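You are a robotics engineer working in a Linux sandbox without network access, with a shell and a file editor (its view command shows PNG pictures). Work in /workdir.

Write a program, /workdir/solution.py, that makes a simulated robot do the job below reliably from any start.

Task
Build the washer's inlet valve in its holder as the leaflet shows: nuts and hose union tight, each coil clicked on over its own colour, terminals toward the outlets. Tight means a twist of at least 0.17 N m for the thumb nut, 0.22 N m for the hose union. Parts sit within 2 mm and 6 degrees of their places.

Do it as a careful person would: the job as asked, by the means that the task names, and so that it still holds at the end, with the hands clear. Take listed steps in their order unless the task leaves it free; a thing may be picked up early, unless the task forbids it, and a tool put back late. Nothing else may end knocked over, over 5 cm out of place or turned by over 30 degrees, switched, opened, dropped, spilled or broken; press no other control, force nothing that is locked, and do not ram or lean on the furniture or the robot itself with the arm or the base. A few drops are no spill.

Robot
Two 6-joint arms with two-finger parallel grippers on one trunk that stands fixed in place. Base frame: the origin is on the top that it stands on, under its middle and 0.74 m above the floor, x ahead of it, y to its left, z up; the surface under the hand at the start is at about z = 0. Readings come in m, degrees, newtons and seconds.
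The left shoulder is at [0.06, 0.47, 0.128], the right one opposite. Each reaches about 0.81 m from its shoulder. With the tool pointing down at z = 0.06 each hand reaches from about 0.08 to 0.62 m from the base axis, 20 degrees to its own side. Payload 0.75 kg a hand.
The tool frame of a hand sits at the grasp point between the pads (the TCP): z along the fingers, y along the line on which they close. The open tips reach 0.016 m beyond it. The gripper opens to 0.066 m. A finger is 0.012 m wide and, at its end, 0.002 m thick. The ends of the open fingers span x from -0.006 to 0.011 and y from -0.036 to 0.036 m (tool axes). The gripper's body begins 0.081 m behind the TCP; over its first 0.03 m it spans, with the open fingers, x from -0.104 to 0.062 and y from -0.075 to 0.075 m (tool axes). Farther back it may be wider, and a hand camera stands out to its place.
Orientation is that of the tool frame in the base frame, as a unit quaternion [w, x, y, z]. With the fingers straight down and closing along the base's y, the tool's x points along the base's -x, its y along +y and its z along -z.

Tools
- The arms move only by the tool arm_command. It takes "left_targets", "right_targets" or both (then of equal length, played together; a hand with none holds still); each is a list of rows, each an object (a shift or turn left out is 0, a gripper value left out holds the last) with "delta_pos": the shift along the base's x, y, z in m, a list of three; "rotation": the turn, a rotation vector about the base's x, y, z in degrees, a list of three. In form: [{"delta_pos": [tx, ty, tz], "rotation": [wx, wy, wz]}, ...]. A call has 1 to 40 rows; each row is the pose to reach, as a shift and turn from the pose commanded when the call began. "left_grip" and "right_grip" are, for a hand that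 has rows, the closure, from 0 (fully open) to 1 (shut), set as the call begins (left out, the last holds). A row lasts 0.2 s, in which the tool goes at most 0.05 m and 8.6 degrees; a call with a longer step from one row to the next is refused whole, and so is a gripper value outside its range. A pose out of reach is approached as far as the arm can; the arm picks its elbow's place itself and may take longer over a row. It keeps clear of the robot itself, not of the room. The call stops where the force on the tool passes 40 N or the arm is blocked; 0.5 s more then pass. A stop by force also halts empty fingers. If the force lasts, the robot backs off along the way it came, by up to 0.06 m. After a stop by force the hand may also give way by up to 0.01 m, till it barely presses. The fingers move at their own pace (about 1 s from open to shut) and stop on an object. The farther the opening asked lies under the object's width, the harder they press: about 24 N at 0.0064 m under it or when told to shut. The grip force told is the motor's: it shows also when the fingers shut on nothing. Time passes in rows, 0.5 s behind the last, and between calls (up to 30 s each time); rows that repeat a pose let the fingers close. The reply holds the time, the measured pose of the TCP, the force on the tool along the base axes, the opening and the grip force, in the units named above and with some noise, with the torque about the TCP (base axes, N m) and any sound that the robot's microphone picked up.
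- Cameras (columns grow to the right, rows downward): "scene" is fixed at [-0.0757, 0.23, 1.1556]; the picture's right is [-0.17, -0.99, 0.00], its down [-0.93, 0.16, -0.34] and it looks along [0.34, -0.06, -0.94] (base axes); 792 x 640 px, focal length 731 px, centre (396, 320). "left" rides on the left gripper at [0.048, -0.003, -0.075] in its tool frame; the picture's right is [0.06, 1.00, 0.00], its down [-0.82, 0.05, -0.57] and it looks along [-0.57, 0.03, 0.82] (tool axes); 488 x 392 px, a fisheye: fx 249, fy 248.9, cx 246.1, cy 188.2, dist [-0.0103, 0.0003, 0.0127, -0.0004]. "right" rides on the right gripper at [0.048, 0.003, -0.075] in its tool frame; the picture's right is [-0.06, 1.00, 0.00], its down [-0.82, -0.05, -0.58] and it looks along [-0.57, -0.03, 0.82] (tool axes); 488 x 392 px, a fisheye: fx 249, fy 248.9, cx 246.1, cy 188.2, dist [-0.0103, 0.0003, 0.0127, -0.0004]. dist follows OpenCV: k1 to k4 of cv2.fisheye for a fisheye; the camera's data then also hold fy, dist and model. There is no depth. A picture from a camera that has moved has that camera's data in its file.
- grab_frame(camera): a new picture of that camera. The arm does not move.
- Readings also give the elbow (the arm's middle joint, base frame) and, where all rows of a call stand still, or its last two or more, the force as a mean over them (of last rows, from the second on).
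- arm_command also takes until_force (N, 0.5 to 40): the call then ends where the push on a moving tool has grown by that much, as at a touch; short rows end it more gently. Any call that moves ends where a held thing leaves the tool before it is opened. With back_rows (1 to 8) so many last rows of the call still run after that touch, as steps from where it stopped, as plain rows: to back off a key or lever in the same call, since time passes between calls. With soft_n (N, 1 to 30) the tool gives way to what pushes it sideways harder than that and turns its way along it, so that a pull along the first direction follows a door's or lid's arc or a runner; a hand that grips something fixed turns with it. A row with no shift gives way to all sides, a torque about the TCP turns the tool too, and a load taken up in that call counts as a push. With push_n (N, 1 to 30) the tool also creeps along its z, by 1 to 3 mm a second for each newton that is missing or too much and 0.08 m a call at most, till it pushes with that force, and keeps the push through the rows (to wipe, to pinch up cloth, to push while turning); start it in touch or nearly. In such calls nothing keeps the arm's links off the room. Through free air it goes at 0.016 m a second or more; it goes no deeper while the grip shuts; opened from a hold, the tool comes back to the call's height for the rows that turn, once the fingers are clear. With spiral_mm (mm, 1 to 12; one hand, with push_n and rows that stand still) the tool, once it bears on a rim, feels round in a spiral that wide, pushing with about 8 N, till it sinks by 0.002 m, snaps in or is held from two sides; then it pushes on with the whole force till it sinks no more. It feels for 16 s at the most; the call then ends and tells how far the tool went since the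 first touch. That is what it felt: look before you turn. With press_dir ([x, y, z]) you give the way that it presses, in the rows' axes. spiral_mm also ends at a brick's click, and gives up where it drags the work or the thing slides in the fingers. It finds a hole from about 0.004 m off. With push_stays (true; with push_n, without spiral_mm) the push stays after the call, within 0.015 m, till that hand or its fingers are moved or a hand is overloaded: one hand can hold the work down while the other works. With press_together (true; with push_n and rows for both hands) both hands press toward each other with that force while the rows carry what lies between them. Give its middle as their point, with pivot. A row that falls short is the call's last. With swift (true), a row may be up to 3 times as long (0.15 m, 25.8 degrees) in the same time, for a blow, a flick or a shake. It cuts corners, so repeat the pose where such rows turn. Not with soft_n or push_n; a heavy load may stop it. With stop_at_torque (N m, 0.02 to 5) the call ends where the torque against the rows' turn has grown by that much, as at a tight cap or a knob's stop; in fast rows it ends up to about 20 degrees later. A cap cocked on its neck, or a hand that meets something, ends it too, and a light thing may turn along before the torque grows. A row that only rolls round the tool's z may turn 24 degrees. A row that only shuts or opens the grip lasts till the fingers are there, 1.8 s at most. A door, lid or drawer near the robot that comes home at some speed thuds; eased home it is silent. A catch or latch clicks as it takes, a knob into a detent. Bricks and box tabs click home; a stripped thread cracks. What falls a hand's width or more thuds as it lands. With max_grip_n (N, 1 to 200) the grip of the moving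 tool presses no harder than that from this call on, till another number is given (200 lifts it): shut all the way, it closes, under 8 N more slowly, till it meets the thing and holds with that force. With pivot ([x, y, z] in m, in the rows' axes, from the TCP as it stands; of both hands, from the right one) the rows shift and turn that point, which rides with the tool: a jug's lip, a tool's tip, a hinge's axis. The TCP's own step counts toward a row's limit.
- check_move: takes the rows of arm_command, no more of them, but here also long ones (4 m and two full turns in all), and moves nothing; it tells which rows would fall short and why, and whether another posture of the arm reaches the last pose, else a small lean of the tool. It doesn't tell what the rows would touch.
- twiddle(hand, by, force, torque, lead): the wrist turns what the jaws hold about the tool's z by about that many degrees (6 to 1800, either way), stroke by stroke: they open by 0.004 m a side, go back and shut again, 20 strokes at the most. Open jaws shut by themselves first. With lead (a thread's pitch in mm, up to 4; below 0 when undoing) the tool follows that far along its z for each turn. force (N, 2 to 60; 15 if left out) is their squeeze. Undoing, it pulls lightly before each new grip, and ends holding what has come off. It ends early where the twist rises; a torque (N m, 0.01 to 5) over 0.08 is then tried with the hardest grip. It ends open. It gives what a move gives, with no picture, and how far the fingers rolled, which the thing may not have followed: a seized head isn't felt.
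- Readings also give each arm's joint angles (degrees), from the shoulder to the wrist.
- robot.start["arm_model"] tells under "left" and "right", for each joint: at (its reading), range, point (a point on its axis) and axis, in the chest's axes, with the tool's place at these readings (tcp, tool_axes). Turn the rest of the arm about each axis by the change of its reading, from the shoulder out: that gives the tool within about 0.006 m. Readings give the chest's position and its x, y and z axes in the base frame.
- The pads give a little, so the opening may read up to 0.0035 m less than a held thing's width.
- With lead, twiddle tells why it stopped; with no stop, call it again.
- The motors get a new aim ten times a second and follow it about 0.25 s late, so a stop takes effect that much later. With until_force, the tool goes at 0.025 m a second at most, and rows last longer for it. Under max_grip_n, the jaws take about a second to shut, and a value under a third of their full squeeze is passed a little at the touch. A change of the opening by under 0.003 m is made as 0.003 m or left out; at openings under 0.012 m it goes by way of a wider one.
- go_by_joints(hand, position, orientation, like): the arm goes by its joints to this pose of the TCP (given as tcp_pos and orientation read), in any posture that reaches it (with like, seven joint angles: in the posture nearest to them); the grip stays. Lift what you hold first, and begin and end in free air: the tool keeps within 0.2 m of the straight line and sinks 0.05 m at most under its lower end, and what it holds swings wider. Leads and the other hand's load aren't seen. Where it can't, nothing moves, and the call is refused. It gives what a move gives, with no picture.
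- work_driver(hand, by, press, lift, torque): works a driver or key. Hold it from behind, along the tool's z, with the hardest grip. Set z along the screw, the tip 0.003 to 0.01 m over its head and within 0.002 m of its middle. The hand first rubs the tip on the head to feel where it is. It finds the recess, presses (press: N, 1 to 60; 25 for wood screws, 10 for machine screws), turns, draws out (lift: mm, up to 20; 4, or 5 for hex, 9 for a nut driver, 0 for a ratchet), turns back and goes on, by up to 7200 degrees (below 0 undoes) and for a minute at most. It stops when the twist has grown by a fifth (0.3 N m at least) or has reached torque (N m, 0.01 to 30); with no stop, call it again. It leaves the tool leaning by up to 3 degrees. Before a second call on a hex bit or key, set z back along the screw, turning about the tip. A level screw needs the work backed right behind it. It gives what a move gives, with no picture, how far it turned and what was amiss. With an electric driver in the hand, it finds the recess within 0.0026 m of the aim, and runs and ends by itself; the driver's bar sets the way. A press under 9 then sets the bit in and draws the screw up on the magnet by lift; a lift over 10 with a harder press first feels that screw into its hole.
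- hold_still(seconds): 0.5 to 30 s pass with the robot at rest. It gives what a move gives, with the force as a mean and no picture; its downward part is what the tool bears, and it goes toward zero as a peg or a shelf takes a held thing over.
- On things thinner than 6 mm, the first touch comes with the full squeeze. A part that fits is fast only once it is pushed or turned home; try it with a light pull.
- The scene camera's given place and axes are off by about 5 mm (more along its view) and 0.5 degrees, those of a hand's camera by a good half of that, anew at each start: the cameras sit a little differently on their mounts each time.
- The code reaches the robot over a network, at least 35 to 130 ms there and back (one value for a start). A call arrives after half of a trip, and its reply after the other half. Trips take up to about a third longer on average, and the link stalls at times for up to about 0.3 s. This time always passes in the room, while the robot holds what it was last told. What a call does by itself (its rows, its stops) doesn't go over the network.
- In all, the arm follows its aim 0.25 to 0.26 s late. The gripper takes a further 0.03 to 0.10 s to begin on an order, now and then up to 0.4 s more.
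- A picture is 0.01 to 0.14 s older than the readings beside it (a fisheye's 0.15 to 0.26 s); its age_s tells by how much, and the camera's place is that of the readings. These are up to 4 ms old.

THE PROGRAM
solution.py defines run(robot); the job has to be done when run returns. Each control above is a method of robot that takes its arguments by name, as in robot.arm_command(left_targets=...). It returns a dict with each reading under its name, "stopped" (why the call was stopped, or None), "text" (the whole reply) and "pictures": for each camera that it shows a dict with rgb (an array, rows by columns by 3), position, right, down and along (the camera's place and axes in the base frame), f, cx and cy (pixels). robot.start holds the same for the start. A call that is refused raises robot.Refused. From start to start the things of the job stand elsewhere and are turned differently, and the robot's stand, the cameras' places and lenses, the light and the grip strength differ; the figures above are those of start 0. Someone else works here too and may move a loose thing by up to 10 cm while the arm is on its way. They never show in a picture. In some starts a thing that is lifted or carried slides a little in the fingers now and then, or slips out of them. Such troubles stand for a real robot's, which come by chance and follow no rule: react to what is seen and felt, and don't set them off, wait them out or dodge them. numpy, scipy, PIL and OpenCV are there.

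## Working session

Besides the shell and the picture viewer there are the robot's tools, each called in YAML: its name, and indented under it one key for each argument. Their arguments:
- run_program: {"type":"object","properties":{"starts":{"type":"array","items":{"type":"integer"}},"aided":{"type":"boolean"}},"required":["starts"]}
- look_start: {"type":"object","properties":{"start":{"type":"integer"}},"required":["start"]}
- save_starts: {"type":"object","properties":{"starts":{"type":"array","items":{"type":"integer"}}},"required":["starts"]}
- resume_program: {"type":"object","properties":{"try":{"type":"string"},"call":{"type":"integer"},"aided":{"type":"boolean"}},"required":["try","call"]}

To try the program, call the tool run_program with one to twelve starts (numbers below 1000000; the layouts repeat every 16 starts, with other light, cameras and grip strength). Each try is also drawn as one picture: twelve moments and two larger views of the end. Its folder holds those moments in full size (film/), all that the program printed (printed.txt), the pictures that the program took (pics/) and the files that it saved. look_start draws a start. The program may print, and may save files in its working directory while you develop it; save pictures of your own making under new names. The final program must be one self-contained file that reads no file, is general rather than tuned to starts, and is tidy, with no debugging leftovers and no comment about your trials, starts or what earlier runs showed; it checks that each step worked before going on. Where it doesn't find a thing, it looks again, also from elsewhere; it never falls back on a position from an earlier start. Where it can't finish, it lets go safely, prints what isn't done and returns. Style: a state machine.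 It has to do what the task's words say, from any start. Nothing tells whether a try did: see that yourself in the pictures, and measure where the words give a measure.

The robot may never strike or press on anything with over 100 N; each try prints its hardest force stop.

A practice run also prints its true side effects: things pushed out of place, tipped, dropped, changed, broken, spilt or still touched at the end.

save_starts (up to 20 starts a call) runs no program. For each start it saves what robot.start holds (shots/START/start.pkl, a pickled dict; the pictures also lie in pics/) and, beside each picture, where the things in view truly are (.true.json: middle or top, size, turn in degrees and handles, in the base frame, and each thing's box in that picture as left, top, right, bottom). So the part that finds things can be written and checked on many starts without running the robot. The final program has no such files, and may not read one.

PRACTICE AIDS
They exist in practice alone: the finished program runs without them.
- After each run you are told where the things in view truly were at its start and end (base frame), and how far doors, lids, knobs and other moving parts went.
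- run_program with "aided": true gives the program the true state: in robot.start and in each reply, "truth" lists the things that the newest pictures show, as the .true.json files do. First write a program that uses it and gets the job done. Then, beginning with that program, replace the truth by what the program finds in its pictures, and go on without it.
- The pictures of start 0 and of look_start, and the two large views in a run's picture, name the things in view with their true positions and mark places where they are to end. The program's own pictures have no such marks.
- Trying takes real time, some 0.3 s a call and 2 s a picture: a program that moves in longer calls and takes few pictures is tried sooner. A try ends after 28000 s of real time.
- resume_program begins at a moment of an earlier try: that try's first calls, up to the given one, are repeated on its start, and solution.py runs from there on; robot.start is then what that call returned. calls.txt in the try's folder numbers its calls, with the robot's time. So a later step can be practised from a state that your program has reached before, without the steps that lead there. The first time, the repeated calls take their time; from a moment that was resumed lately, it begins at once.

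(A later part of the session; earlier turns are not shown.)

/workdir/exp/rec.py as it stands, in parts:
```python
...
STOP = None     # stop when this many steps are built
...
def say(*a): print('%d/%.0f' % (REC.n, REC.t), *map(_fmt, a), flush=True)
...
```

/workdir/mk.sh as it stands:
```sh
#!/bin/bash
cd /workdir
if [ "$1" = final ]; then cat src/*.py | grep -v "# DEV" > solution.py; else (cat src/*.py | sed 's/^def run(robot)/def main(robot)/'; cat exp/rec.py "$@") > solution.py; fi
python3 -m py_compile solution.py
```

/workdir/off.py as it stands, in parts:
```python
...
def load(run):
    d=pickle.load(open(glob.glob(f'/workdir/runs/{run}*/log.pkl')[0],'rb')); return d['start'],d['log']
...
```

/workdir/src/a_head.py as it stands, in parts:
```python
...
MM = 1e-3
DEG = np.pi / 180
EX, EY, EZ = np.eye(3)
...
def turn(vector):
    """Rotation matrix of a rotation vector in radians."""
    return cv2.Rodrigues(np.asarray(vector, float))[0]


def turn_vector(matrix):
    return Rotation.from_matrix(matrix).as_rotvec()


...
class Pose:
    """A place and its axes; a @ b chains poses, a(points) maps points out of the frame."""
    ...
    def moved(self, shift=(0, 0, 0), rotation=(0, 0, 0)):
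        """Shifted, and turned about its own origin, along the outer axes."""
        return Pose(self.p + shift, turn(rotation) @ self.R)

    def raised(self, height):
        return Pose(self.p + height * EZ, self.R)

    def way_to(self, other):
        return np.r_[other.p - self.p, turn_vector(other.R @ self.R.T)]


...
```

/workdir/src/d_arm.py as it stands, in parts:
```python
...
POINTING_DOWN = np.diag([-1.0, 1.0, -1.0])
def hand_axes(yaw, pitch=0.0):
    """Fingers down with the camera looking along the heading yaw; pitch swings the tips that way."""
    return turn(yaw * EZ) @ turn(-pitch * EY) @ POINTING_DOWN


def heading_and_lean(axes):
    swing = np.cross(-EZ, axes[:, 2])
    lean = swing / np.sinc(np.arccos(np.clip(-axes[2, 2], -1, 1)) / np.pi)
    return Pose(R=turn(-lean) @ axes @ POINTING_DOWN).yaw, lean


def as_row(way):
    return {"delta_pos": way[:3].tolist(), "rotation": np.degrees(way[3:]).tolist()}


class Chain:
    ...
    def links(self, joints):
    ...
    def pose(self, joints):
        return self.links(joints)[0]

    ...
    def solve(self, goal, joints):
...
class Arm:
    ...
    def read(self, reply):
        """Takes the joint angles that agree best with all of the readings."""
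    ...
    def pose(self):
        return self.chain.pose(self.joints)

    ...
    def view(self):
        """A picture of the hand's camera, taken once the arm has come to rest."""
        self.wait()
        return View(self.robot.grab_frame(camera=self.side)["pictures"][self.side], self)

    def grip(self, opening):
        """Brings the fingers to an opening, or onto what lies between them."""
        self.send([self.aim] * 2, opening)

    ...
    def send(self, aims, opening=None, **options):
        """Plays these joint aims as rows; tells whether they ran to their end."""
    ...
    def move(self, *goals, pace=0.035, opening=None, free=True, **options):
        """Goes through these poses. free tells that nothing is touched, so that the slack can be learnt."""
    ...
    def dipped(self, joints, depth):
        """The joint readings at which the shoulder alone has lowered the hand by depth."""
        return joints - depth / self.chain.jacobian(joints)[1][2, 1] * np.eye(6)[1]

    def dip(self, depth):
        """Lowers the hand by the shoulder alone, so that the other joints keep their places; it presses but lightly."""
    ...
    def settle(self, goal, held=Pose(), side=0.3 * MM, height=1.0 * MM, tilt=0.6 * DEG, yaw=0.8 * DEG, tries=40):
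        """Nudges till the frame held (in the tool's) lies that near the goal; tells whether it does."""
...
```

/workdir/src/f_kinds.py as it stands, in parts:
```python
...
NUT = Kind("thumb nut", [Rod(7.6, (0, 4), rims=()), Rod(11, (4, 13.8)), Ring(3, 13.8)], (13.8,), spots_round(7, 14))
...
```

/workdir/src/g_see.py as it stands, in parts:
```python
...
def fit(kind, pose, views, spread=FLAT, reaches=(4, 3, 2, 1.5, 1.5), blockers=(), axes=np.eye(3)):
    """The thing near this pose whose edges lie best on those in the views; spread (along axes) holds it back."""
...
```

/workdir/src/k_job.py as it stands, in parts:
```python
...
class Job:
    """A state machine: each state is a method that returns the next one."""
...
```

View /workdir/v/m.png

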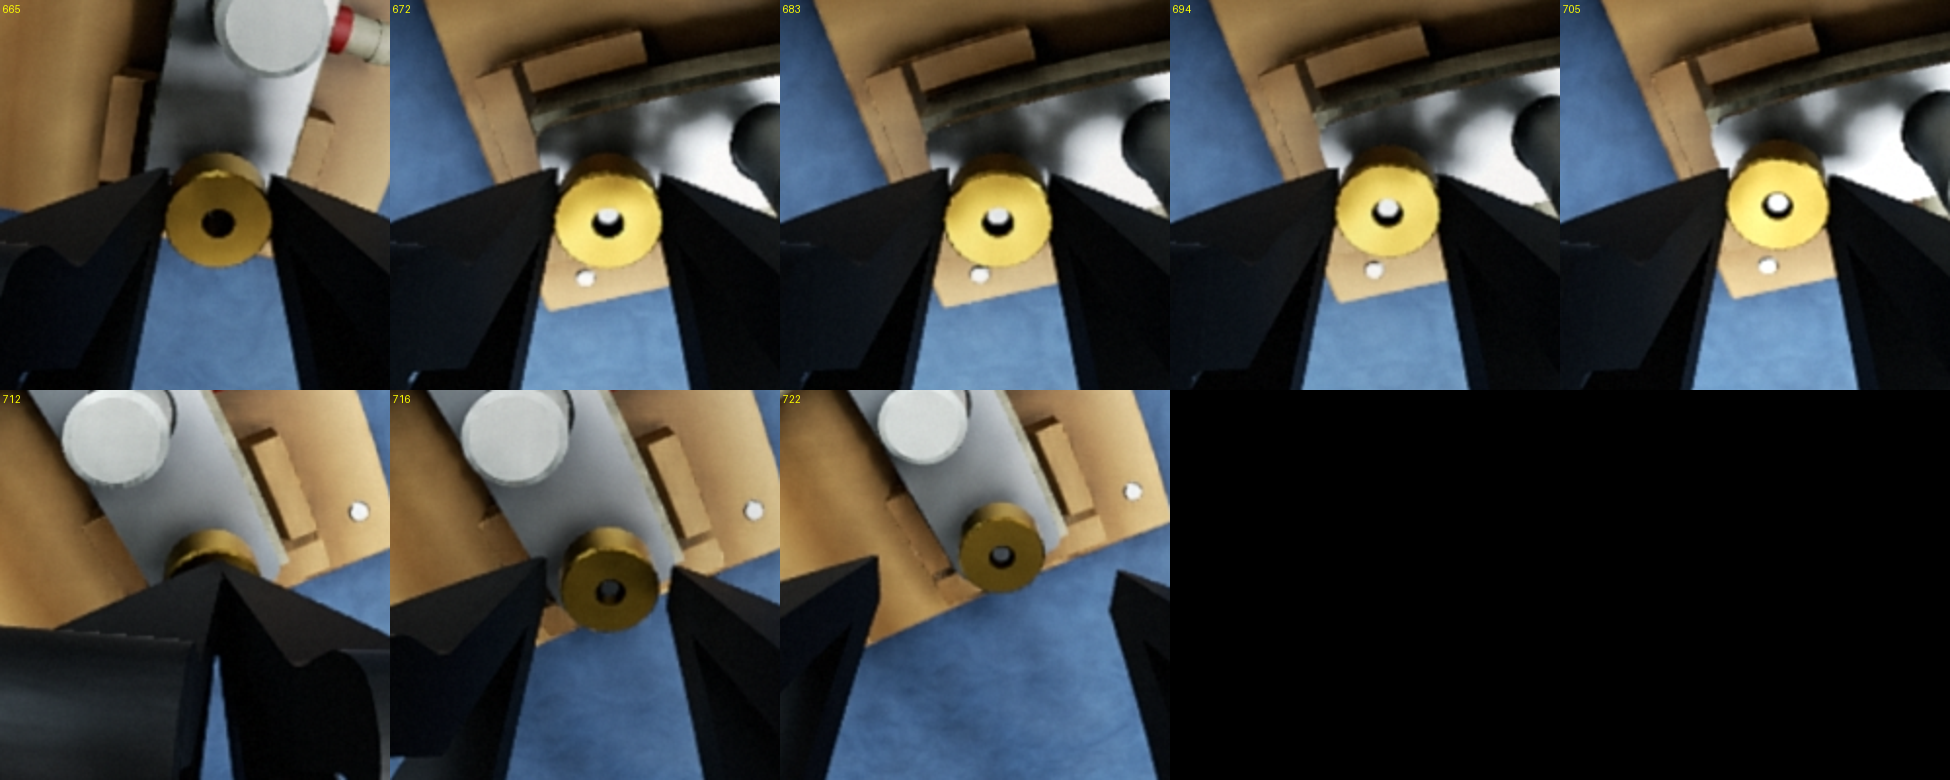

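```bash
cd /workdir && cat off.py | head -40; cat > t.py <<'E'
from off import *
np.set_printoptions(precision=2,suppress=True,linewidth=200)
for s in (17,18,20,22,23,24):
    start,log=load(f'012_start{s}')
    for side in('left','right'):
        def P(r):
            w,x,y,z=r[side+'_orientation']; return Pose(r[side+'_tcp_pos'],Rotation.from_quat([x,y,z,w]).as_matrix())
        c=P(start); c0=c; D=[]
        for e in log:
            if e['call']=='arm_command' and side+'_targets' in e['args']:
                r=e['args'][side+'_targets'][-1]; c=c.moved(r['delta_pos'],np.radians(r['rotation']))
                if e['reply']['stopped'] or 'out of reach' in e['reply']['text']: print('reset',e['n'])
            if e['call']=='hold_still':
                m=P(e['reply']); 
                if last==side: D.append(np.r_[(m.p-c.p)*1000,np.degrees(turn_vector(c.R.T@m.R)),np.degrees(turn_vector(m.R@c.R.T))])
            if e['call']=='arm_command': last='left' if 'left_targets' in e['args'] else 'right'
        D=np.array(D); print(s,side,'start off',np.degrees(turn_vector(c0.R.T@POINTING_DOWN)),'mean',D.mean(0),'sd',D.std(0), start[side+'_tcp_pos'])
E
OMP_NUM_THREADS=1 python3 t.py
```

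```text
# offline helpers: replay logs with the src code
import sys,pickle,glob,time,json
for f in sorted(glob.glob('/workdir/src/[a-y]_*.py')): exec(compile(open(f).read(),f,'exec'))
np.set_printoptions(precision=2,suppress=True,linewidth=200)
class Fake:
    def __init__(s,start): s.start=start
def load(run):
    d=pickle.load(open(glob.glob(f'/workdir/runs/{run}*/log.pkl')[0],'rb')); return d['start'],d['log']
def replay(run):
    """arms and the list of (n, view, following notes)"""
    start,log=load(run); r=Fake(start); arms={s:Arm(r,s) for s in('left','right')}; out=[]
    for e in log:
        if e['call']=='note':
            if out: out[-1].notes.append(e)
            continue
        rep=e['reply']
        if 'left_tcp_pos' in rep:
            for a in arms.values(): a.read(rep)
        if e['call']=='grab_frame' and e['args']['camera']!='scene':
            c=e['args']['camera']; v=View(rep['pictures'][c],arms.get(c)); v.n=e['n']; v.notes=[]; v.pic=rep['pictures'][c]; out.append(v)
    return arms,out,log
17 left start off [ 0.57 -0.57 -0.34] mean [-1.11  1.33  0.25  0.7  -0.41 -0.03  0.49  0.78  0.22] sd [0.79 0.74 3.39 0.9  0.62 0.31 0.73 0.69 0.23] [0.3644, 0.2033, 0.2171]
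17 right start off [-0.69 -0.57  0.34] mean [-0.81 -1.8  -0.48 -0.75 -0.08  0.24 -0.26  0.67 -0.33] sd [0.85 0.63 3.63 0.8  0.73 0.34 0.6  0.92 0.3 ] [0.3322, -0.1179, 0.2161]
18 left start off [ 0.69 -0.46 -0.23] mean [-1.41  2.03 -0.82  0.75 -0.15  0.01  0.53  0.81  0.17] sd [0.89 0.85 3.17 0.88 0.58 0.26 0.6  0.61 0.25] [0.282, 0.2136, 0.2858]
18 right start off [-0.8  -0.57  0.23] mean [-1.41 -2.25 -0.42 -0.81  0.06  0.12 -0.26  0.72 -0.23] sd [1.07 0.97 3.63 0.78 0.67 0.33 0.5  0.92 0.32] [0.3353, -0.1106, 0.2496]
20 left start off [ 0.46 -0.57 -0.23] mean [-1.42  2.2  -0.07  0.79 -0.22 -0.03  0.52  0.85  0.24] sd [0.89 1.   3.28 0.9  0.57 0.36 0.65 0.64 0.27] [0.3062, 0.1751, 0.266]
20 right start off [-0.8  -0.46  0.34] mean [-1.3  -2.4  -0.68 -0.82  0.18  0.12 -0.32  0.82 -0.22] sd [1.08 0.81 3.36 0.78 0.73 0.37 0.51 0.9  0.33] [0.2754, -0.0845, 0.2651]
22 left start off [ 0.57 -0.46 -0.23] mean [-1.35  1.91  0.8   0.8  -0.25 -0.02  0.53  0.79  0.22] sd [0.69 0.74 3.49 0.89 0.55 0.35 0.66 0.69 0.23] [0.3183, 0.1532, 0.2607]
22 right start off [-0.69 -0.57  0.23] mean [-1.23 -2.07 -0.96 -0.76  0.13  0.1  -0.33  0.8  -0.2 ] sd [0.97 0.79 3.66 0.84 0.74 0.34 0.54 0.9  0.27] [0.3298, -0.1246, 0.2165]
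23 left start off [ 0.46 -0.57 -0.11] mean [-1.21  2.16 -1.57  0.49 -0.23  0.    0.56  0.66  0.15] sd [0.95 0.97 3.35 0.88 0.6  0.28 0.6  0.6  0.19] [0.3188, 0.2707, 0.2865]
23 right start off [-0.92 -0.46  0.23] mean [-1.41 -2.01  0.82 -1.    0.09  0.11 -0.19  0.76 -0.26] sd [1.01 0.57 3.66 0.73 0.72 0.3  0.52 1.06 0.3 ] [0.3477, -0.0599, 0.2153]
24 left start off [ 0.8  -0.57 -0.23] mean [-1.6   2.28  0.47  0.86 -0.31 -0.02  0.53  0.82  0.24] sd [0.81 0.75 3.41 0.88 0.61 0.35 0.73 0.71 0.28] [0.3165, 0.1574, 0.2781]
24 right start off [-0.69 -0.57  0.34] mean [-1.16 -1.57 -0.16 -0.82  0.07  0.15 -0.24  0.74 -0.25] sd [0.93 0.74 3.65 0.79 0.68 0.33 0.53 0.91 0.34] [0.3339, -0.1114, 0.2156]
```

```bash
cd /workdir
python3 - <<'E'
import pickle,glob
for f in sorted(glob.glob('/workdir/shots/*/start.pkl')):
    s=pickle.load(open(f,'rb')); print(f.split('/')[-2],s['left_orientation'],s['right_orientation'],s['left_tcp_pos'],s['right_tcp_pos'])
E
cat > exp/x.py <<'E'
RESUME=('016_start17',652); STOP=12
def extra(arm): return [line for line in arm.reply["text"].split("\n") if not line.startswith(("left", "right", "chest", "time"))]
def roll(arm, angle, step=20*DEG, **options):
    axis = arm.told.pose(arm.aim).R[:, 2]
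    n = int(abs(angle) / step) + 1
    rows = [as_row(np.r_[0, 0, 0, axis * angle * k / n]) for k in range(1, n + 1)]
    arm.read(arm.robot.arm_command(**{arm.side + "_targets": rows}, **options))
    sign = np.sign(arm.told.links(arm.aim)[2][5] @ axis)
    arm.aim = arm.aim + sign * angle * np.eye(6)[5]
    if arm.reply["stopped"]: arm.aim = arm.joints.copy()
def patch(job):
    for arm, off, dp in zip(job.arms, ([.57,-.57,-.34],[-.69,-.57,.34]), ([-1.1,1.3,0],[-.8,-1.8,0])):
        c = arm.told.pose(arm.aim)
        new = arm.told.solve(Pose(c.p + np.array(dp)*MM, c.R @ turn(np.array(off)*DEG)), arm.aim)
        arm.slack += new - arm.aim; arm.aim = new
        print(np.degrees(arm.slack))
def put_in(self):
    arm, step = self.arm, self.step
    seat = self.seat() @ self.turned
    inside = arm.chain.solve(seat.raised(step.entry - 1 * MM) @ self.held.inverse, arm.joints)
    hover = arm.chain.pose(arm.dipped(inside, -3 * MM)) @ self.held
    arm.move(hover @ self.held.inverse, pace=0.005)
    arm.settle(hover, self.held, side=0.35 * MM, tilt=.4*DEG, yaw=3 * DEG)
    say("hover", arm.tries, seat.way_to(arm.pose @ self.held), self.held.p*1000)
    arm.dip((arm.pose @ self.held).p[2] - seat.p[2] - step.entry + 4 * MM)
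    arm.move(seat.raised(3*MM) @ self.held.inverse, pace=0.004, free=False)
    def st(tag):
        say(tag, np.round((arm.pose((0,0,.0165)) - seat.p)*1000,1), 'tilt', np.round(np.degrees(arm.pose.R[:2,2]),1), 'j6 %.1f lag %.2f' % (arm.joints[5]/DEG, (arm.aim-arm.joints)[5]/DEG), arm.reply[arm.side + "_wrist_force"], arm.reply[arm.side + "_torque"], arm.opening, extra(arm))
    st('down')
    nut = seat.raised(5.5*MM)
    for stroke in range(9):
        while arm.aim[5] > -145*DEG:
            roll(arm, min(100*DEG, arm.aim[5] + 150*DEG)); st('turn')
            if arm.reply['stopped']: break
        if arm.reply['stopped']: break
        seen = fit(NUT, nut, [arm.view()], np.array([.5*MM,.5*MM,3*MM,.1*DEG,.1*DEG,1])); say('nut', seen.support, seat.way_to(seen.pose))
        arm.send([arm.joints + arm.slack]*2)
        arm.grip(26*MM); st('open')
        roll(arm, (-150*DEG + -arm.joints[5])); st('back')
        tip = Pose(seat.p + (max(5, 8 - stroke)) * MM * EZ, hand_axes(heading_and_lean(arm.pose.R)[0]))
        arm.settle(tip, Pose((0,0,.0165)), side=.5*MM, tilt=.4*DEG, yaw=5*DEG); st('settled %d' % arm.tries)
        seen = fit(NUT, nut, [arm.view()], np.array([.5*MM,.5*MM,3*MM,.1*DEG,.1*DEG,1])); say('nut', seen.support, seat.way_to(seen.pose)); nut = seat.raised(seen.pose.p[2]-seat.p[2])
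        arm.grip(0); st('shut')
    return self.let_go
Job.put_in = put_in
E
./mk.sh exp/x.py
```

```text
0 [-0.004, 0.001, 1.0, 0.005] [-0.005, -0.002, 1.0, -0.007] [0.2926, 0.1988, 0.2748] [0.3519, -0.032, 0.2149]
1 [-0.003, 0.002, 1.0, 0.006] [-0.004, -0.001, 1.0, -0.006] [0.3132, 0.1632, 0.2637] [0.3376, -0.1021, 0.216]
10 [-0.005, 0.003, 1.0, 0.006] [-0.006, -0.002, 1.0, -0.007] [0.3754, 0.1812, 0.2159] [0.328, -0.1286, 0.252]
11 [-0.004, 0.003, 1.0, 0.006] [-0.005, -0.002, 1.0, -0.007] [0.3236, 0.14, 0.2378] [0.3223, -0.1427, 0.2159]
12 [-0.005, 0.001, 1.0, 0.006] [-0.005, -0.002, 1.0, -0.007] [0.2908, 0.202, 0.3097] [0.3446, -0.0755, 0.2154]
13 [-0.004, 0.002, 1.0, 0.006] [-0.004, -0.002, 1.0, -0.008] [0.2984, 0.1898, 0.2588] [0.2838, -0.0507, 0.2647]
14 [-0.007, 0.002, 1.0, 0.004] [-0.005, -0.003, 1.0, -0.006] [0.4028, 0.2903, 0.2166] [0.3402, -0.0922, 0.2381]
15 [-0.005, 0.002, 1.0, 0.004] [-0.004, -0.002, 1.0, -0.007] [0.3445, 0.2359, 0.2171] [0.2864, -0.0349, 0.2403]
17 [-0.005, 0.003, 1.0, 0.005] [-0.005, -0.003, 1.0, -0.006] [0.3644, 0.2033, 0.2171] [0.3322, -0.1179, 0.2161]
18 [-0.004, 0.002, 1.0, 0.006] [-0.005, -0.002, 1.0, -0.007] [0.282, 0.2136, 0.2858] [0.3353, -0.1106, 0.2496]
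19 [-0.004, 0.002, 1.0, 0.004] [-0.003, -0.003, 1.0, -0.006] [0.3723, 0.1887, 0.217] [0.324, -0.1389, 0.2615]
2 [-0.006, 0.003, 1.0, 0.006] [-0.005, -0.002, 1.0, -0.006] [0.3712, 0.1901, 0.216] [0.3388, -0.0978, 0.2157]
20 [-0.005, 0.002, 1.0, 0.004] [-0.004, -0.003, 1.0, -0.007] [0.3062, 0.1751, 0.266] [0.2754, -0.0845, 0.2651]
22 [-0.004, 0.002, 1.0, 0.005] [-0.005, -0.002, 1.0, -0.006] [0.3183, 0.1532, 0.2607] [0.3298, -0.1246, 0.2165]
23 [-0.005, 0.001, 1.0, 0.004] [-0.004, -0.002, 1.0, -0.008] [0.3188, 0.2707, 0.2865] [0.3477, -0.0599, 0.2153]
24 [-0.005, 0.002, 1.0, 0.007] [-0.005, -0.003, 1.0, -0.006] [0.3165, 0.1574, 0.2781] [0.3339, -0.1114, 0.2156]
26 [-0.005, 0.002, 1.0, 0.006] [-0.005, -0.003, 1.0, -0.005] [0.3725, 0.1877, 0.2161] [0.3233, -0.1415, 0.2649]
27 [-0.005, 0.003, 1.0, 0.006] [-0.005, -0.002, 1.0, -0.007] [0.3341, 0.1125, 0.2158] [0.3188, -0.1499, 0.2159]
28 [-0.005, 0.0, 1.0, 0.005] [-0.005, -0.003, 1.0, -0.008] [0.3272, 0.2612, 0.2883] [0.3489, -0.0528, 0.2148]
3 [-0.004, 0.002, 1.0, 0.006] [-0.003, -0.001, 1.0, -0.006] [0.2988, 0.1892, 0.2897] [0.3425, -0.0833, 0.2159]
30 [-0.003, 0.002, 1.0, 0.006] [-0.004, -0.002, 1.0, -0.006] [0.3095, 0.1704, 0.2577] [0.3321, -0.1176, 0.2159]
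31 [-0.006, 0.001, 1.0, 0.004] [-0.005, -0.002, 1.0, -0.006] [0.3948, 0.2458, 0.2167] [0.3457, -0.0704, 0.2152]
4 [-0.005, 0.003, 1.0, 0.005] [-0.005, -0.002, 1.0, -0.005] [0.3207, 0.1462, 0.2168] [0.3443, -0.0767, 0.237]
5 [-0.004, 0.002, 1.0, 0.005] [-0.005, -0.002, 1.0, -0.007] [0.2911, 0.2014, 0.2988] [0.3446, -0.076, 0.2149]
6 [-0.005, 0.001, 1.0, 0.005] [-0.005, -0.002, 1.0, -0.005] [0.3562, 0.2178, 0.2169] [0.3284, -0.1285, 0.2163]
7 [-0.005, 0.002, 1.0, 0.005] [-0.004, -0.002, 1.0, -0.007] [0.3029, 0.1824, 0.2988] [0.3475, -0.0624, 0.2151]
8 [-0.004, 0.002, 1.0, 0.006] [-0.006, -0.003, 1.0, -0.007] [0.2959, 0.1943, 0.2845] [0.3415, -0.0856, 0.215]
9 [-0.004, 0.002, 1.0, 0.005] [-0.004, -0.002, 1.0, -0.008] [0.2938, 0.197, 0.2865] [0.2887, -0.0145, 0.2147]
```

resume_program:
  try: "016_start17"
  call: 652

```text
start 17: the program ran to its end; ended at 1124 s after 121 calls; force stops 0; side effects: none; picture: runs/018_start17/film.png
truly, at the start (base frame, m): valve body middle [0.459, 0.303, 0.024], turned -87.0 degrees; diaphragm middle [0.278, 0.252, 0.008], turned -128.0 degrees; plunger middle [0.124, -0.069, 0.02], turned -84.0 degrees; guide tube middle [0.363, 0.253, 0.021], turned -96.0 degrees; diaphragm middle [0.207, 0.215, 0.008], turned -105.0 degrees; plunger middle [0.128, -0.109, 0.02], turned -84.0 degrees; guide tube middle [0.352, 0.307, 0.021], turned -86.0 degrees; diaphragm middle [0.146, 0.367, 0.008], turned -70.0 degrees; plunger middle [0.133, -0.148, 0.02], turned -84.0 degrees; guide tube middle [0.338, 0.386, 0.021], turned -91.0 degrees; clamp plate middle [0.491, -0.103, 0.016], turned -88.0 degrees; inlet strainer middle [0.215, 0.439, 0.014], turned -122.0 degrees; seal ring middle [0.138, -0.195,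 0.025], turned -84.0 degrees; red coil middle [0.277, -0.262, 0.013], turned -107.0 degrees; yellow coil middle [0.284, -0.09, 0.013], turned -109.0 degrees; green coil middle [0.233, -0.17, 0.013], turned -69.0 degrees
truly, at the end (base frame, m): valve body middle [0.308, 0.08, 0.036], turned -90.0 degrees; guide tube middle [0.289, 0.12, 0.052], turned -66.0 degrees; guide tube middle [0.289, 0.08, 0.052], turned -87.0 degrees; guide tube middle [0.29, 0.04, 0.052], turned -102.0 degrees; clamp plate middle [0.29, 0.081, 0.042], turned -90.0 degrees; inlet strainer middle [0.215, 0.439, 0.014], turned -122.0 degrees; seal ring middle [0.138, -0.195, 0.025], turned -84.0 degrees; red coil middle [0.277, -0.262, 0.013], turned -107.0 degrees; yellow coil middle [0.284, -0.09, 0.013], turned -109.0 degrees; green coil middle [0.233, -0.17, 0.013], turned -69.0 degrees; thumb nut middle [0.289, 0.16, 0.057], turned -120.0 degrees; thumb nut middle [0.362, -0.161, 0.008], turned -74.0 degrees; hose union middle [0.369, -0.221, 0.021], turned -126.0 degrees; plate rest middle [0.488, -0.103, 0.007], turned -88.0 degrees; plunger block middle [0.131, -0.133, 0.013], turned -84.0 degrees; leaflet middle [0.644, 0.444, 0.133], turned -90.0 degrees
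.37 [-0.4 0.1 7.0 | -0.0 -0.0 -0.0]
713/1064 shut [-0.1  0.5  4.9] tilt [0.2 0. ] j6 -149.8 lag 0.62 [-1.7, 0.6, -0.2] [-0.21, -0.02, 0.0] 0.0205 []
715/1066 nut 0.27 [-0.3 0.2 7.4 | -0.0 -0.0 -0.0]
717/1068 open [0.2 0.3 4.6] tilt [ 0.2 -0. ] j6 -149.8 lag 0.42 [1.7, -2.2, 1.3] [0.15, 0.17, -0.03] 0.0255 []
718/1069 back [0.1 0.4 4.5] tilt [0.2 0. ] j6 -149.8 lag 0.61 [1.9, -1.6, 0.1] [0.09, 0.13, 0.05] 0.0255 []
718/1069 settled 0 [0.1 0.4 4.5] tilt [0.2 0. ] j6 -149.8 lag 0.61 [1.9, -1.6, 0.1] [0.09, 0.13, 0.05] 0.0255 []
720/1070 nut 0.35 [-0.3 -0.1 7.1 | -0.0 -0.0 -0.0]
721/1071 shut [0.  0.5 4.3] tilt [0.3 0.1] j6 -149.7 lag 0.50 [-0.3, 1.1, -0.1] [-0.25, 0.01, 0.02] 0.0205 []
723/1072 nut 0.25 [-0.1 0.2 7.2 | -0.0 -0.0 -0.0]
725/1074 open [0.3 0.3 4.1] tilt [ 0.4 -0. ] j6 -149.7 lag 0.39 [1.2, -2.6, 1.1] [0.12, 0.19, 0.04] 0.0265 []
726/1075 back [0.3 0.4 4. ] tilt [0.4 0. ] j6 -149.7 lag 0.74 [2.5, -2.9, 0.8] [0.14, 0.18, 0.03] 0.0265 []
728/1078 settled 2 [-0.3 -0.1  4. ] tilt [ 0.2 -0.1] j6 -149.8 lag 0.42 [-0.3, -0.1, -1.4] [-0.13, -0.18, 0.01] 0.0265 []
730/1079 nut 0.32 [-0.1 0.1 7.2 | -0.0 -0.0 -0.0]
731/1080 shut [-0.4  0.5  4.2] tilt [0.3 0.1] j6 -149.6 lag 0.23 [-3.1, 2.4, 1.0] [-0.31, -0.04, 0.05] 0.0205 []
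733/1081 nut 0.22 [-0.1 0.1 7.5 | -0.0 -0.0 -0.0]
735/1083 open [-0.3  1.5  4.2] tilt [0.2 0.4] j6 -149.4 lag 0.24 [-1.9, 2.6, -1.0] [-0.21, -0.07, 0.01] 0.0265 []
736/1084 back [-0.3  1.4  4.3] tilt [0.2 0.4] j6 -148.9 lag 0.30 [-1.2, 1.6, 0.0] [-0.01, 0.07, 0.01] 0.0265 []
749/1100 settled 13 [0.1 0.1 4.1] tilt [-0.  0.] j6 -149.2 lag 0.32 [1.9, -2.8, 1.1] [0.14, 0.19, 0.01] 0.0265 []
751/1101 nut 0.49 [-0.5 0.1 7.4 | -0.0 -0.0 -0.0]
752/1102 shut [-0.   0.3  3.5] tilt [ 0. -0.] j6 -149.1 lag 0.24 [2.5, -2.6, 5.3] [0.13, 0.19, 0.0] 0.0205 []
754/1103 nut 0.49 [-0.4 0.2 7.9 | -0.0 -0.0 -0.0]
756/1106 open [-0.   0.4  3.1] tilt [ 0.2 -0.1] j6 -149.1 lag 0.40 [2.6, -2.9, 0.2] [0.12, 0.17, 0.0] 0.0265 []
757/1106 back [-0.1  0.   3. ] tilt [ 0.2 -0.2] j6 -148.5 lag 0.67 [1.9, -1.3, 1.5] [0.15, 0.23, 0.01] 0.0265 []
762/1112 settled 5 [-0.4 -0.3  5.4] tilt [0.  0.1] j6 -148.4 lag 0.42 [0.7, -0.6, -0.1] [-0.01, 0.07, 0.02] 0.0265 []
764/1114 nut 0.45 [-0.8 0.3 6.3 | 0.0 -0.0 -0.0]
765/1115 shut [-0.3 -0.2  5.5] tilt [0.  0.1] j6 -148.4 lag 0.42 [-0.4, -0.8, 0.1] [-0.03, 0.0, 0.04] 0.0204 []
767/1116 in hand 0.20 0.0204 [0.1 -0.0 0.3 | -0.0 -0.5 -0.0]
773/1124 placed thumb nut [300.  160.6  43. ] y-44.9 s0.31 [-0.7 0.1 -1.1 | 0.1 -0.1 0.0]
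```

```bash
cd /workdir && cut -c1-190 runs/018_start17/printed.txt
```

```text
[ 0.2  -0.28  0.63 -0.23 -0.93  0.42]
[-0.35 -0.48  1.03 -0.02 -1.54 -0.17]
654/1007 hover 1 [0.4 -0.3 17.7 | -0.2 -0.1 -0.2] [-0.19  0.31 22.43]
656/1010 down [ 0.2 -0.4 11.4] tilt [0.3 0.1] j6 4.3 lag 0.55 [-0.1, 0.1, 5.6] [0.08, 0.11, 0.04] 0.0207 []
657/1012 turn [-0.3 -0.6 11.2] tilt [0.2 0.1] j6 -95.1 lag -0.03 [-2.4, 4.3, -0.9] [-0.31, -0.16, 0.03] 0.0205 []
658/1013 turn [-0.6 -0.1 11.1] tilt [0.2 0.3] j6 -149.9 lag -0.10 [0.3, 0.6, -0.1] [0.0, 0.15, 0.01] 0.0205 []
660/1014 nut 0.60 [-0.6 -0.4 4.9 | 0.0 -0.0 0.0]
662/1016 open [-1.1 -0.1 12.2] tilt [0.2 0.5] j6 -149.8 lag 0.15 [-0.9, 1.9, 0.3] [0.01, 0.06, 0.0] 0.0256 []
663/1017 back [-1.1 -0.2 12.2] tilt [0.2 0.5] j6 -149.8 lag 0.33 [-0.3, 1.0, -0.3] [0.0, 0.08, -0.02] 0.0256 []
667/1022 settled 4 [-0.4 -0.1  7.1] tilt [-0.2  0.3] j6 -149.9 lag 0.42 [2.2, -2.6, 0.7] [0.11, 0.18, 0.02] 0.0256 []
669/1023 nut 0.55 [-0.8 -0.3 5.6 | 0.0 -0.0 -0.0]
670/1024 shut [-0.8  0.2  6.9] tilt [-0.3  0.4] j6 -149.9 lag 0.44 [-2.4, 1.7, 0.2] [-0.19, -0.22, 0.03] 0.0205 []
672/1026 nut 0.43 [-0.6 0.0 6.2 | -0.0 -0.0 -0.0]
674/1028 open [-1.2  0.6  6.8] tilt [-0.4  0.5] j6 -150.0 lag 0.50 [-0.2, 1.6, -0.5] [-0.16, -0.12, -0.02] 0.0256 []
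675/1029 back [-1.2  0.6  6.8] tilt [-0.4  0.6] j6 -150.0 lag 0.52 [-1.1, 0.9, -0.1] [-0.11, -0.18, -0.01] 0.0256 []
681/1036 settled 6 [-0.4  0.   6.6] tilt [-0.2 -0.1] j6 -149.9 lag 0.43 [2.6, -3.5, -1.6] [-0.04, -0.03, 0.0] 0.0256 []
683/1037 nut 0.44 [-0.7 -0.1 6.0 | 0.0 -0.0 -0.0]
684/1038 shut [-0.5  0.1  6.7] tilt [-0.2 -0.1] j6 -149.9 lag 0.43 [3.1, -5.0, -0.6] [0.18, 0.09, -0.01] 0.0205 []
686/1039 nut 0.30 [-0.4 -0.1 6.5 | 0.0 -0.0 -0.0]
688/1042 open [-0.6  0.2  6.7] tilt [-0.2 -0.1] j6 -149.9 lag 0.42 [3.3, -4.1, -1.2] [0.13, 0.09, 0.02] 0.0256 []
689/1042 back [-0.6  0.3  6.8] tilt [-0.1 -0.1] j6 -149.9 lag 0.52 [2.2, -2.4, -0.4] [0.09, 0.07, -0.02] 0.0256 []
690/1044 settled 1 [-0.1 -0.4  6.8] tilt [ 0.  -0.3] j6 -149.9 lag 0.42 [0.6, -2.3, -2.0] [-0.07, -0.09, 0.01] 0.0256 []
692/1045 nut 0.41 [-0.4 0.2 6.4 | 0.0 -0.0 -0.0]
693/1046 shut [-0.3  0.1  7. ] tilt [-0.  -0.2] j6 -149.8 lag 0.34 [-1.2, -0.1, -0.8] [-0.21, -0.11, -0.01] 0.0205 []
695/1047 nut 0.27 [-0.3 -0.1 7.1 | 0.0 -0.0 -0.0]
697/1050 open [-0.5  0.8  7.5] tilt [-0.1 -0. ] j6 -149.8 lag 0.43 [1.0, 1.1, -2.3] [-0.19, -0.09, 0.03] 0.0255 []
698/1050 back [-0.4  0.8  7.6] tilt [-0.1 -0. ] j6 -149.8 lag 0.61 [0.2, -0.3, -2.1] [-0.22, -0.09, 0.05] 0.0255 []
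702/1055 settled 4 [0.1 0.3 5.5] tilt [-0.1 -0. ] j6 -149.8 lag 0.42 [1.3, -2.2, 1.8] [0.14, 0.16, 0.0] 0.0255 []
704/1056 nut 0.29 [-0.2 -0.1 7.1 | -0.0 -0.0 -0.0]
705/1058 shut [0.  0.4 5.3] tilt [-0. -0.] j6 -149.8 lag 0.41 [0.1, -1.0, 2.3] [0.1, 0.18, 0.0] 0.0205 []
707/1059 nut 0.30 [-0.4 0.1 7.5 | -0.0 -0.0 -0.0]
709/1061 open [0.1 0.4 5. ] tilt [ 0.  -0.1] j6 -149.8 lag 0.42 [2.7, -2.8, 1.9] [0.1, 0.18, 0.03] 0.0255 []
710/1062 back [0.1 0.4 5. ] tilt [ 0.  -0.1] j6 -149.8 lag 0.61 [2.2, -4.1, 0.7] [0.14, 0.16, 0.03] 0.0255 []
710/1062 settled 0 [0.1 0.4 5. ] tilt [ 0.  -0.1] j6 -149.8 lag 0.61 [2.2, -4.1, 0.7] [0.14, 0.16, 0.03] 0.0255 []
712/1063 nut 0.37 [-0.4 0.1 7.0 | -0.0 -0.0 -0.0]
713/1064 shut [-0.1  0.5  4.9] tilt [0.2 0. ] j6 -149.8 lag 0.62 [-1.7, 0.6, -0.2] [-0.21, -0.02, 0.0] 0.0205 []
715/1066 nut 0.27 [-0.3 0.2 7.4 | -0.0 -0.0 -0.0]
717/1068 open [0.2 0.3 4.6] tilt [ 0.2 -0. ] j6 -149.8 lag 0.42 [1.7, -2.2, 1.3] [0.15, 0.17, -0.03] 0.0255 []
718/1069 back [0.1 0.4 4.5] tilt [0.2 0. ] j6 -149.8 lag 0.61 [1.9, -1.6, 0.1] [0.09, 0.13, 0.05] 0.0255 []
718/1069 settled 0 [0.1 0.4 4.5] tilt [0.2 0. ] j6 -149.8 lag 0.61 [1.9, -1.6, 0.1] [0.09, 0.13, 0.05] 0.0255 []
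720/1070 nut 0.35 [-0.3 -0.1 7.1 | -0.0 -0.0 -0.0]
721/1071 shut [0.  0.5 4.3] tilt [0.3 0.1] j6 -149.7 lag 0.50 [-0.3, 1.1, -0.1] [-0.25, 0.01, 0.02] 0.0205 []
723/1072 nut 0.25 [-0.1 0.2 7.2 | -0.0 -0.0 -0.0]
725/1074 open [0.3 0.3 4.1] tilt [ 0.4 -0. ] j6 -149.7 lag 0.39 [1.2, -2.6, 1.1] [0.12, 0.19, 0.04] 0.0265 []
726/1075 back [0.3 0.4 4. ] tilt [0.4 0. ] j6 -149.7 lag 0.74 [2.5, -2.9, 0.8] [0.14, 0.18, 0.03] 0.0265 []
728/1078 settled 2 [-0.3 -0.1  4. ] tilt [ 0.2 -0.1] j6 -149.8 lag 0.42 [-0.3, -0.1, -1.4] [-0.13, -0.18, 0.01] 0.0265 []
730/1079 nut 0.32 [-0.1 0.1 7.2 | -0.0 -0.0 -0.0]
731/1080 shut [-0.4  0.5  4.2] tilt [0.3 0.1] j6 -149.6 lag 0.23 [-3.1, 2.4, 1.0] [-0.31, -0.04, 0.05] 0.0205 []
733/1081 nut 0.22 [-0.1 0.1 7.5 | -0.0 -0.0 -0.0]
735/1083 open [-0.3  1.5  4.2] tilt [0.2 0.4] j6 -149.4 lag 0.24 [-1.9, 2.6, -1.0] [-0.21, -0.07, 0.01] 0.0265 []
736/1084 back [-0.3  1.4  4.3] tilt [0.2 0.4] j6 -148.9 lag 0.30 [-1.2, 1.6, 0.0] [-0.01, 0.07, 0.01] 0.0265 []
749/1100 settled 13 [0.1 0.1 4.1] tilt [-0.  0.] j6 -149.2 lag 0.32 [1.9, -2.8, 1.1] [0.14, 0.19, 0.01] 0.0265 []
751/1101 nut 0.49 [-0.5 0.1 7.4 | -0.0 -0.0 -0.0]
752/1102 shut [-0.   0.3  3.5] tilt [ 0. -0.] j6 -149.1 lag 0.24 [2.5, -2.6, 5.3] [0.13, 0.19, 0.0] 0.0205 []
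754/1103 nut 0.49 [-0.4 0.2 7.9 | -0.0 -0.0 -0.0]
756/1106 open [-0.   0.4  3.1] tilt [ 0.2 -0.1] j6 -149.1 lag 0.40 [2.6, -2.9, 0.2] [0.12, 0.17, 0.0] 0.0265 []
757/1106 back [-0.1  0.   3. ] tilt [ 0.2 -0.2] j6 -148.5 lag 0.67 [1.9, -1.3, 1.5] [0.15, 0.23, 0.01] 0.0265 []
762/1112 settled 5 [-0.4 -0.3  5.4] tilt [0.  0.1] j6 -148.4 lag 0.42 [0.7, -0.6, -0.1] [-0.01, 0.07, 0.02] 0.0265 []
764/1114 nut 0.45 [-0.8 0.3 6.3 | 0.0 -0.0 -0.0]
765/1115 shut [-0.3 -0.2  5.5] tilt [0.  0.1] j6 -148.4 lag 0.42 [-0.4, -0.8, 0.1] [-0.03, 0.0, 0.04] 0.0204 []
767/1116 in hand 0.20 0.0204 [0.1 -0.0 0.3 | -0.0 -0.5 -0.0]
773/1124 placed thumb nut [300.  160.6  43. ] y-44.9 s0.31 [-0.7 0.1 -1.1 | 0.1 -0.1 0.0]
```

```bash
cd /workdir && sed -i 's/roll(arm, (-150\*DEG + -arm.joints\[5\])); st/roll(arm, arm.joints[5] - 150*DEG); st/' exp/x.py && ./mk.sh exp/x.py && grep -n "st('back')" solution.py
```

```text
1470:        roll(arm, arm.joints[5] - 150*DEG); st('back')
```

resume_program:
  try: "016_start17"
  call: 652

```text
start 17: the program ran to its end; ended at 1193 s after 146 calls; force stops 1, the hardest at 40 N; side effects: none; picture: runs/019_start17/film.png
truly, at the start (base frame, m): valve body middle [0.459, 0.303, 0.024], turned -87.0 degrees; diaphragm middle [0.278, 0.252, 0.008], turned -128.0 degrees; plunger middle [0.124, -0.069, 0.02], turned -84.0 degrees; guide tube middle [0.363, 0.253, 0.021], turned -96.0 degrees; diaphragm middle [0.207, 0.215, 0.008], turned -105.0 degrees; plunger middle [0.128, -0.109, 0.02], turned -84.0 degrees; guide tube middle [0.352, 0.307, 0.021], turned -86.0 degrees; diaphragm middle [0.146, 0.367, 0.008], turned -70.0 degrees; plunger middle [0.133, -0.148, 0.02], turned -84.0 degrees; guide tube middle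 [0.338, 0.386, 0.021], turned -91.0 degrees; clamp plate middle [0.491, -0.103, 0.016], turned -88.0 degrees; inlet strainer middle [0.215, 0.439, 0.014], turned -122.0 degrees; seal ring middle [0.138, -0.195, 0.025], turned -84.0 degrees; red coil middle [0.277, -0.262, 0.013], turned -107.0 degrees; yellow coil middle [0.284, -0.09, 0.013], turned -109.0 degrees; green coil middle [0.233, -0.17, 0.013], turned -69.0 degrees
truly, at the end (base frame, m): valve body middle [0.31, 0.079, 0.036], turned -90.0 degrees; guide tube middle [0.291, 0.12, 0.052], turned -66.0 degrees; guide tube middle [0.291, 0.08, 0.052], turned -87.0 degrees; guide tube middle [0.29, 0.04, 0.052], turned -102.0 degrees; clamp plate middle [0.291, 0.08, 0.042], turned -90.0 degrees; inlet strainer middle [0.215, 0.439, 0.014], turned -122.0 degrees; seal ring middle [0.138, -0.195, 0.025], turned -84.0 degrees; red coil middle [0.277, -0.262, 0.013], turned -107.0 degrees; yellow coil middle [0.284, -0.09, 0.013], turned -109.0 degrees; green coil middle [0.233, -0.17, 0.013], turned -69.0 degrees; thumb nut middle [0.291, 0.159, 0.052], turned 19.0 degrees; thumb nut middle [0.362, -0.161, 0.008], turned -74.0 degrees; hose union middle [0.369, -0.221, 0.021], turned -126.0 degrees; plunger block middle [0.131, -0.133, 0.013], turned -84.0 degrees; plate rest middle [0.488, -0.103, 0.007], turned -88.0 degrees
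0.3  5.1] tilt [-0.1  0. ] j6 145.1 lag 1.05 [2.9, -3.1, -1.6] [0.13, 0.19, 0.06] 0.0259 []
759/1142 nut 0.71 [-0.3 -0.0 1.5 | -0.0 -0.0 -0.0]
760/1144 shut [0.  0.2 5.4] tilt [-0. -0.] j6 144.9 lag 1.26 [1.7, -1.8, -0.3] [0.02, 0.0, -0.01] 0.0211 []
761/1145 turn [-0.7 -0.3  8.5] tilt [0.4 1. ] j6 46.1 lag 0.08 [-1.6, 1.1, -3.4] [0.15, 0.06, 0.06] 0.0211 []
762/1147 turn [-0.6 -1.3  5.7] tilt [1.7 1.1] j6 -52.6 lag -1.26 [3.1, -5.5, -2.9] [0.06, 0.21, 0.06] 0.0211 []
763/1149 turn [-0.6 -0.3  4.5] tilt [ 1.1 -0.3] j6 -150.0 lag -0.01 [3.1, -4.1, -1.5] [0.14, 0.08, 0.03] 0.0211 []
765/1150 nut 0.57 [-0.4 -0.5 0.5 | 0.0 -0.0 0.0]
767/1152 open [ 1.  -0.7  4.7] tilt [ 2.  -0.7] j6 -150.4 lag 0.84 [3.3, -4.6, -1.6] [0.17, 0.18, 0.08] 0.026 []
768/1156 back [ 0.2 -2.   7.2] tilt [ 1.  -0.8] j6 148.5 lag 2.35 [3.7, -3.8, 0.0] [0.16, 0.05, -0.04] 0.026 []
771/1160 settled 3 [ 0.  -0.5  5.3] tilt [-0.1 -0.2] j6 146.9 lag 1.30 [1.3, -0.6, 0.7] [0.14, 0.13, -0.01] 0.026 []
773/1161 nut 0.70 [-0.3 -0.0 0.8 | -0.0 -0.0 -0.0]
774/1162 shut [ 0.2 -0.7  5.2] tilt [ 0.  -0.3] j6 146.9 lag 1.30 [0.8, -0.8, 3.5] [0.1, 0.18, 0.06] 0.0211 []
775/1164 turn [-0.3  0.8  5.1] tilt [-0.   1.4] j6 48.6 lag -0.40 [-3.5, 4.1, 0.7] [-0.32, 0.01, 0.07] 0.0211 []
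776/1166 turn [0.3 0.1 4.6] tilt [1.6 1.7] j6 -50.2 lag -1.60 [1.5, -2.4, 6.0] [0.24, 0.29, 0.05] 0.0211 []
777/1168 turn [ 0.3 -0.5  4.1] tilt [ 1.2 -0.5] j6 -149.7 lag -0.28 [1.6, -3.4, 5.1] [0.28, 0.12, 0.05] 0.0211 []
779/1169 nut 0.64 [-0.3 -0.4 -0.4 | 0.0 -0.0 0.0]
781/1171 open [ 0.6 -0.6  4.1] tilt [ 2.2 -1. ] j6 -149.9 lag 0.91 [0.5, 0.2, 0.7] [0.02, 0.05, 0.0] 0.026 []
782/1175 back [ 0.5 -1.3  0.5] tilt [ 0.8 -0.4] j6 148.6 lag 2.30 [3.9, -5.4, -0.1] [0.2, 0.07, -0.03] 0.026 []
786/1180 settled 4 [-0.3  0.   4.2] tilt [-0.2 -0. ] j6 145.2 lag 1.73 [0.4, -0.5, -2.0] [-0.08, -0.05, 0.05] 0.026 []
788/1181 nut 0.75 [-0.3 0.2 -0.1 | -0.0 -0.0 -0.0]
789/1182 shut [-0.   0.2  4.5] tilt [-0.2 -0. ] j6 145.2 lag 1.74 [0.5, -1.4, 0.0] [0.1, 0.03, -0.03] 0.0208 []
790/1184 turn [-11.6  -0.1   6.4] tilt [-1.3  2.4] j6 50.0 lag 0.00 [-2.5, 3.9, -1.5] [-0.17, -0.08, -0.07] 0.0137 ['stops so far: 1, the hardest at 40 N', 'stopped in row 6 (left hand): the force on the tool passed its limit at 40 N (the readings are from after the stop); the commanded pose is now the measured one']
792/1185 in hand 0.25 0.0135 [-0.2 -0.0 0.1 | -0.0 0.4 0.0]
798/1193 placed thumb nut [301.2 160.1  44.1] y-44.9 s0.67 [0.5 -0.4 -0.0 | 0.1 -0.2 -0.0]
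```

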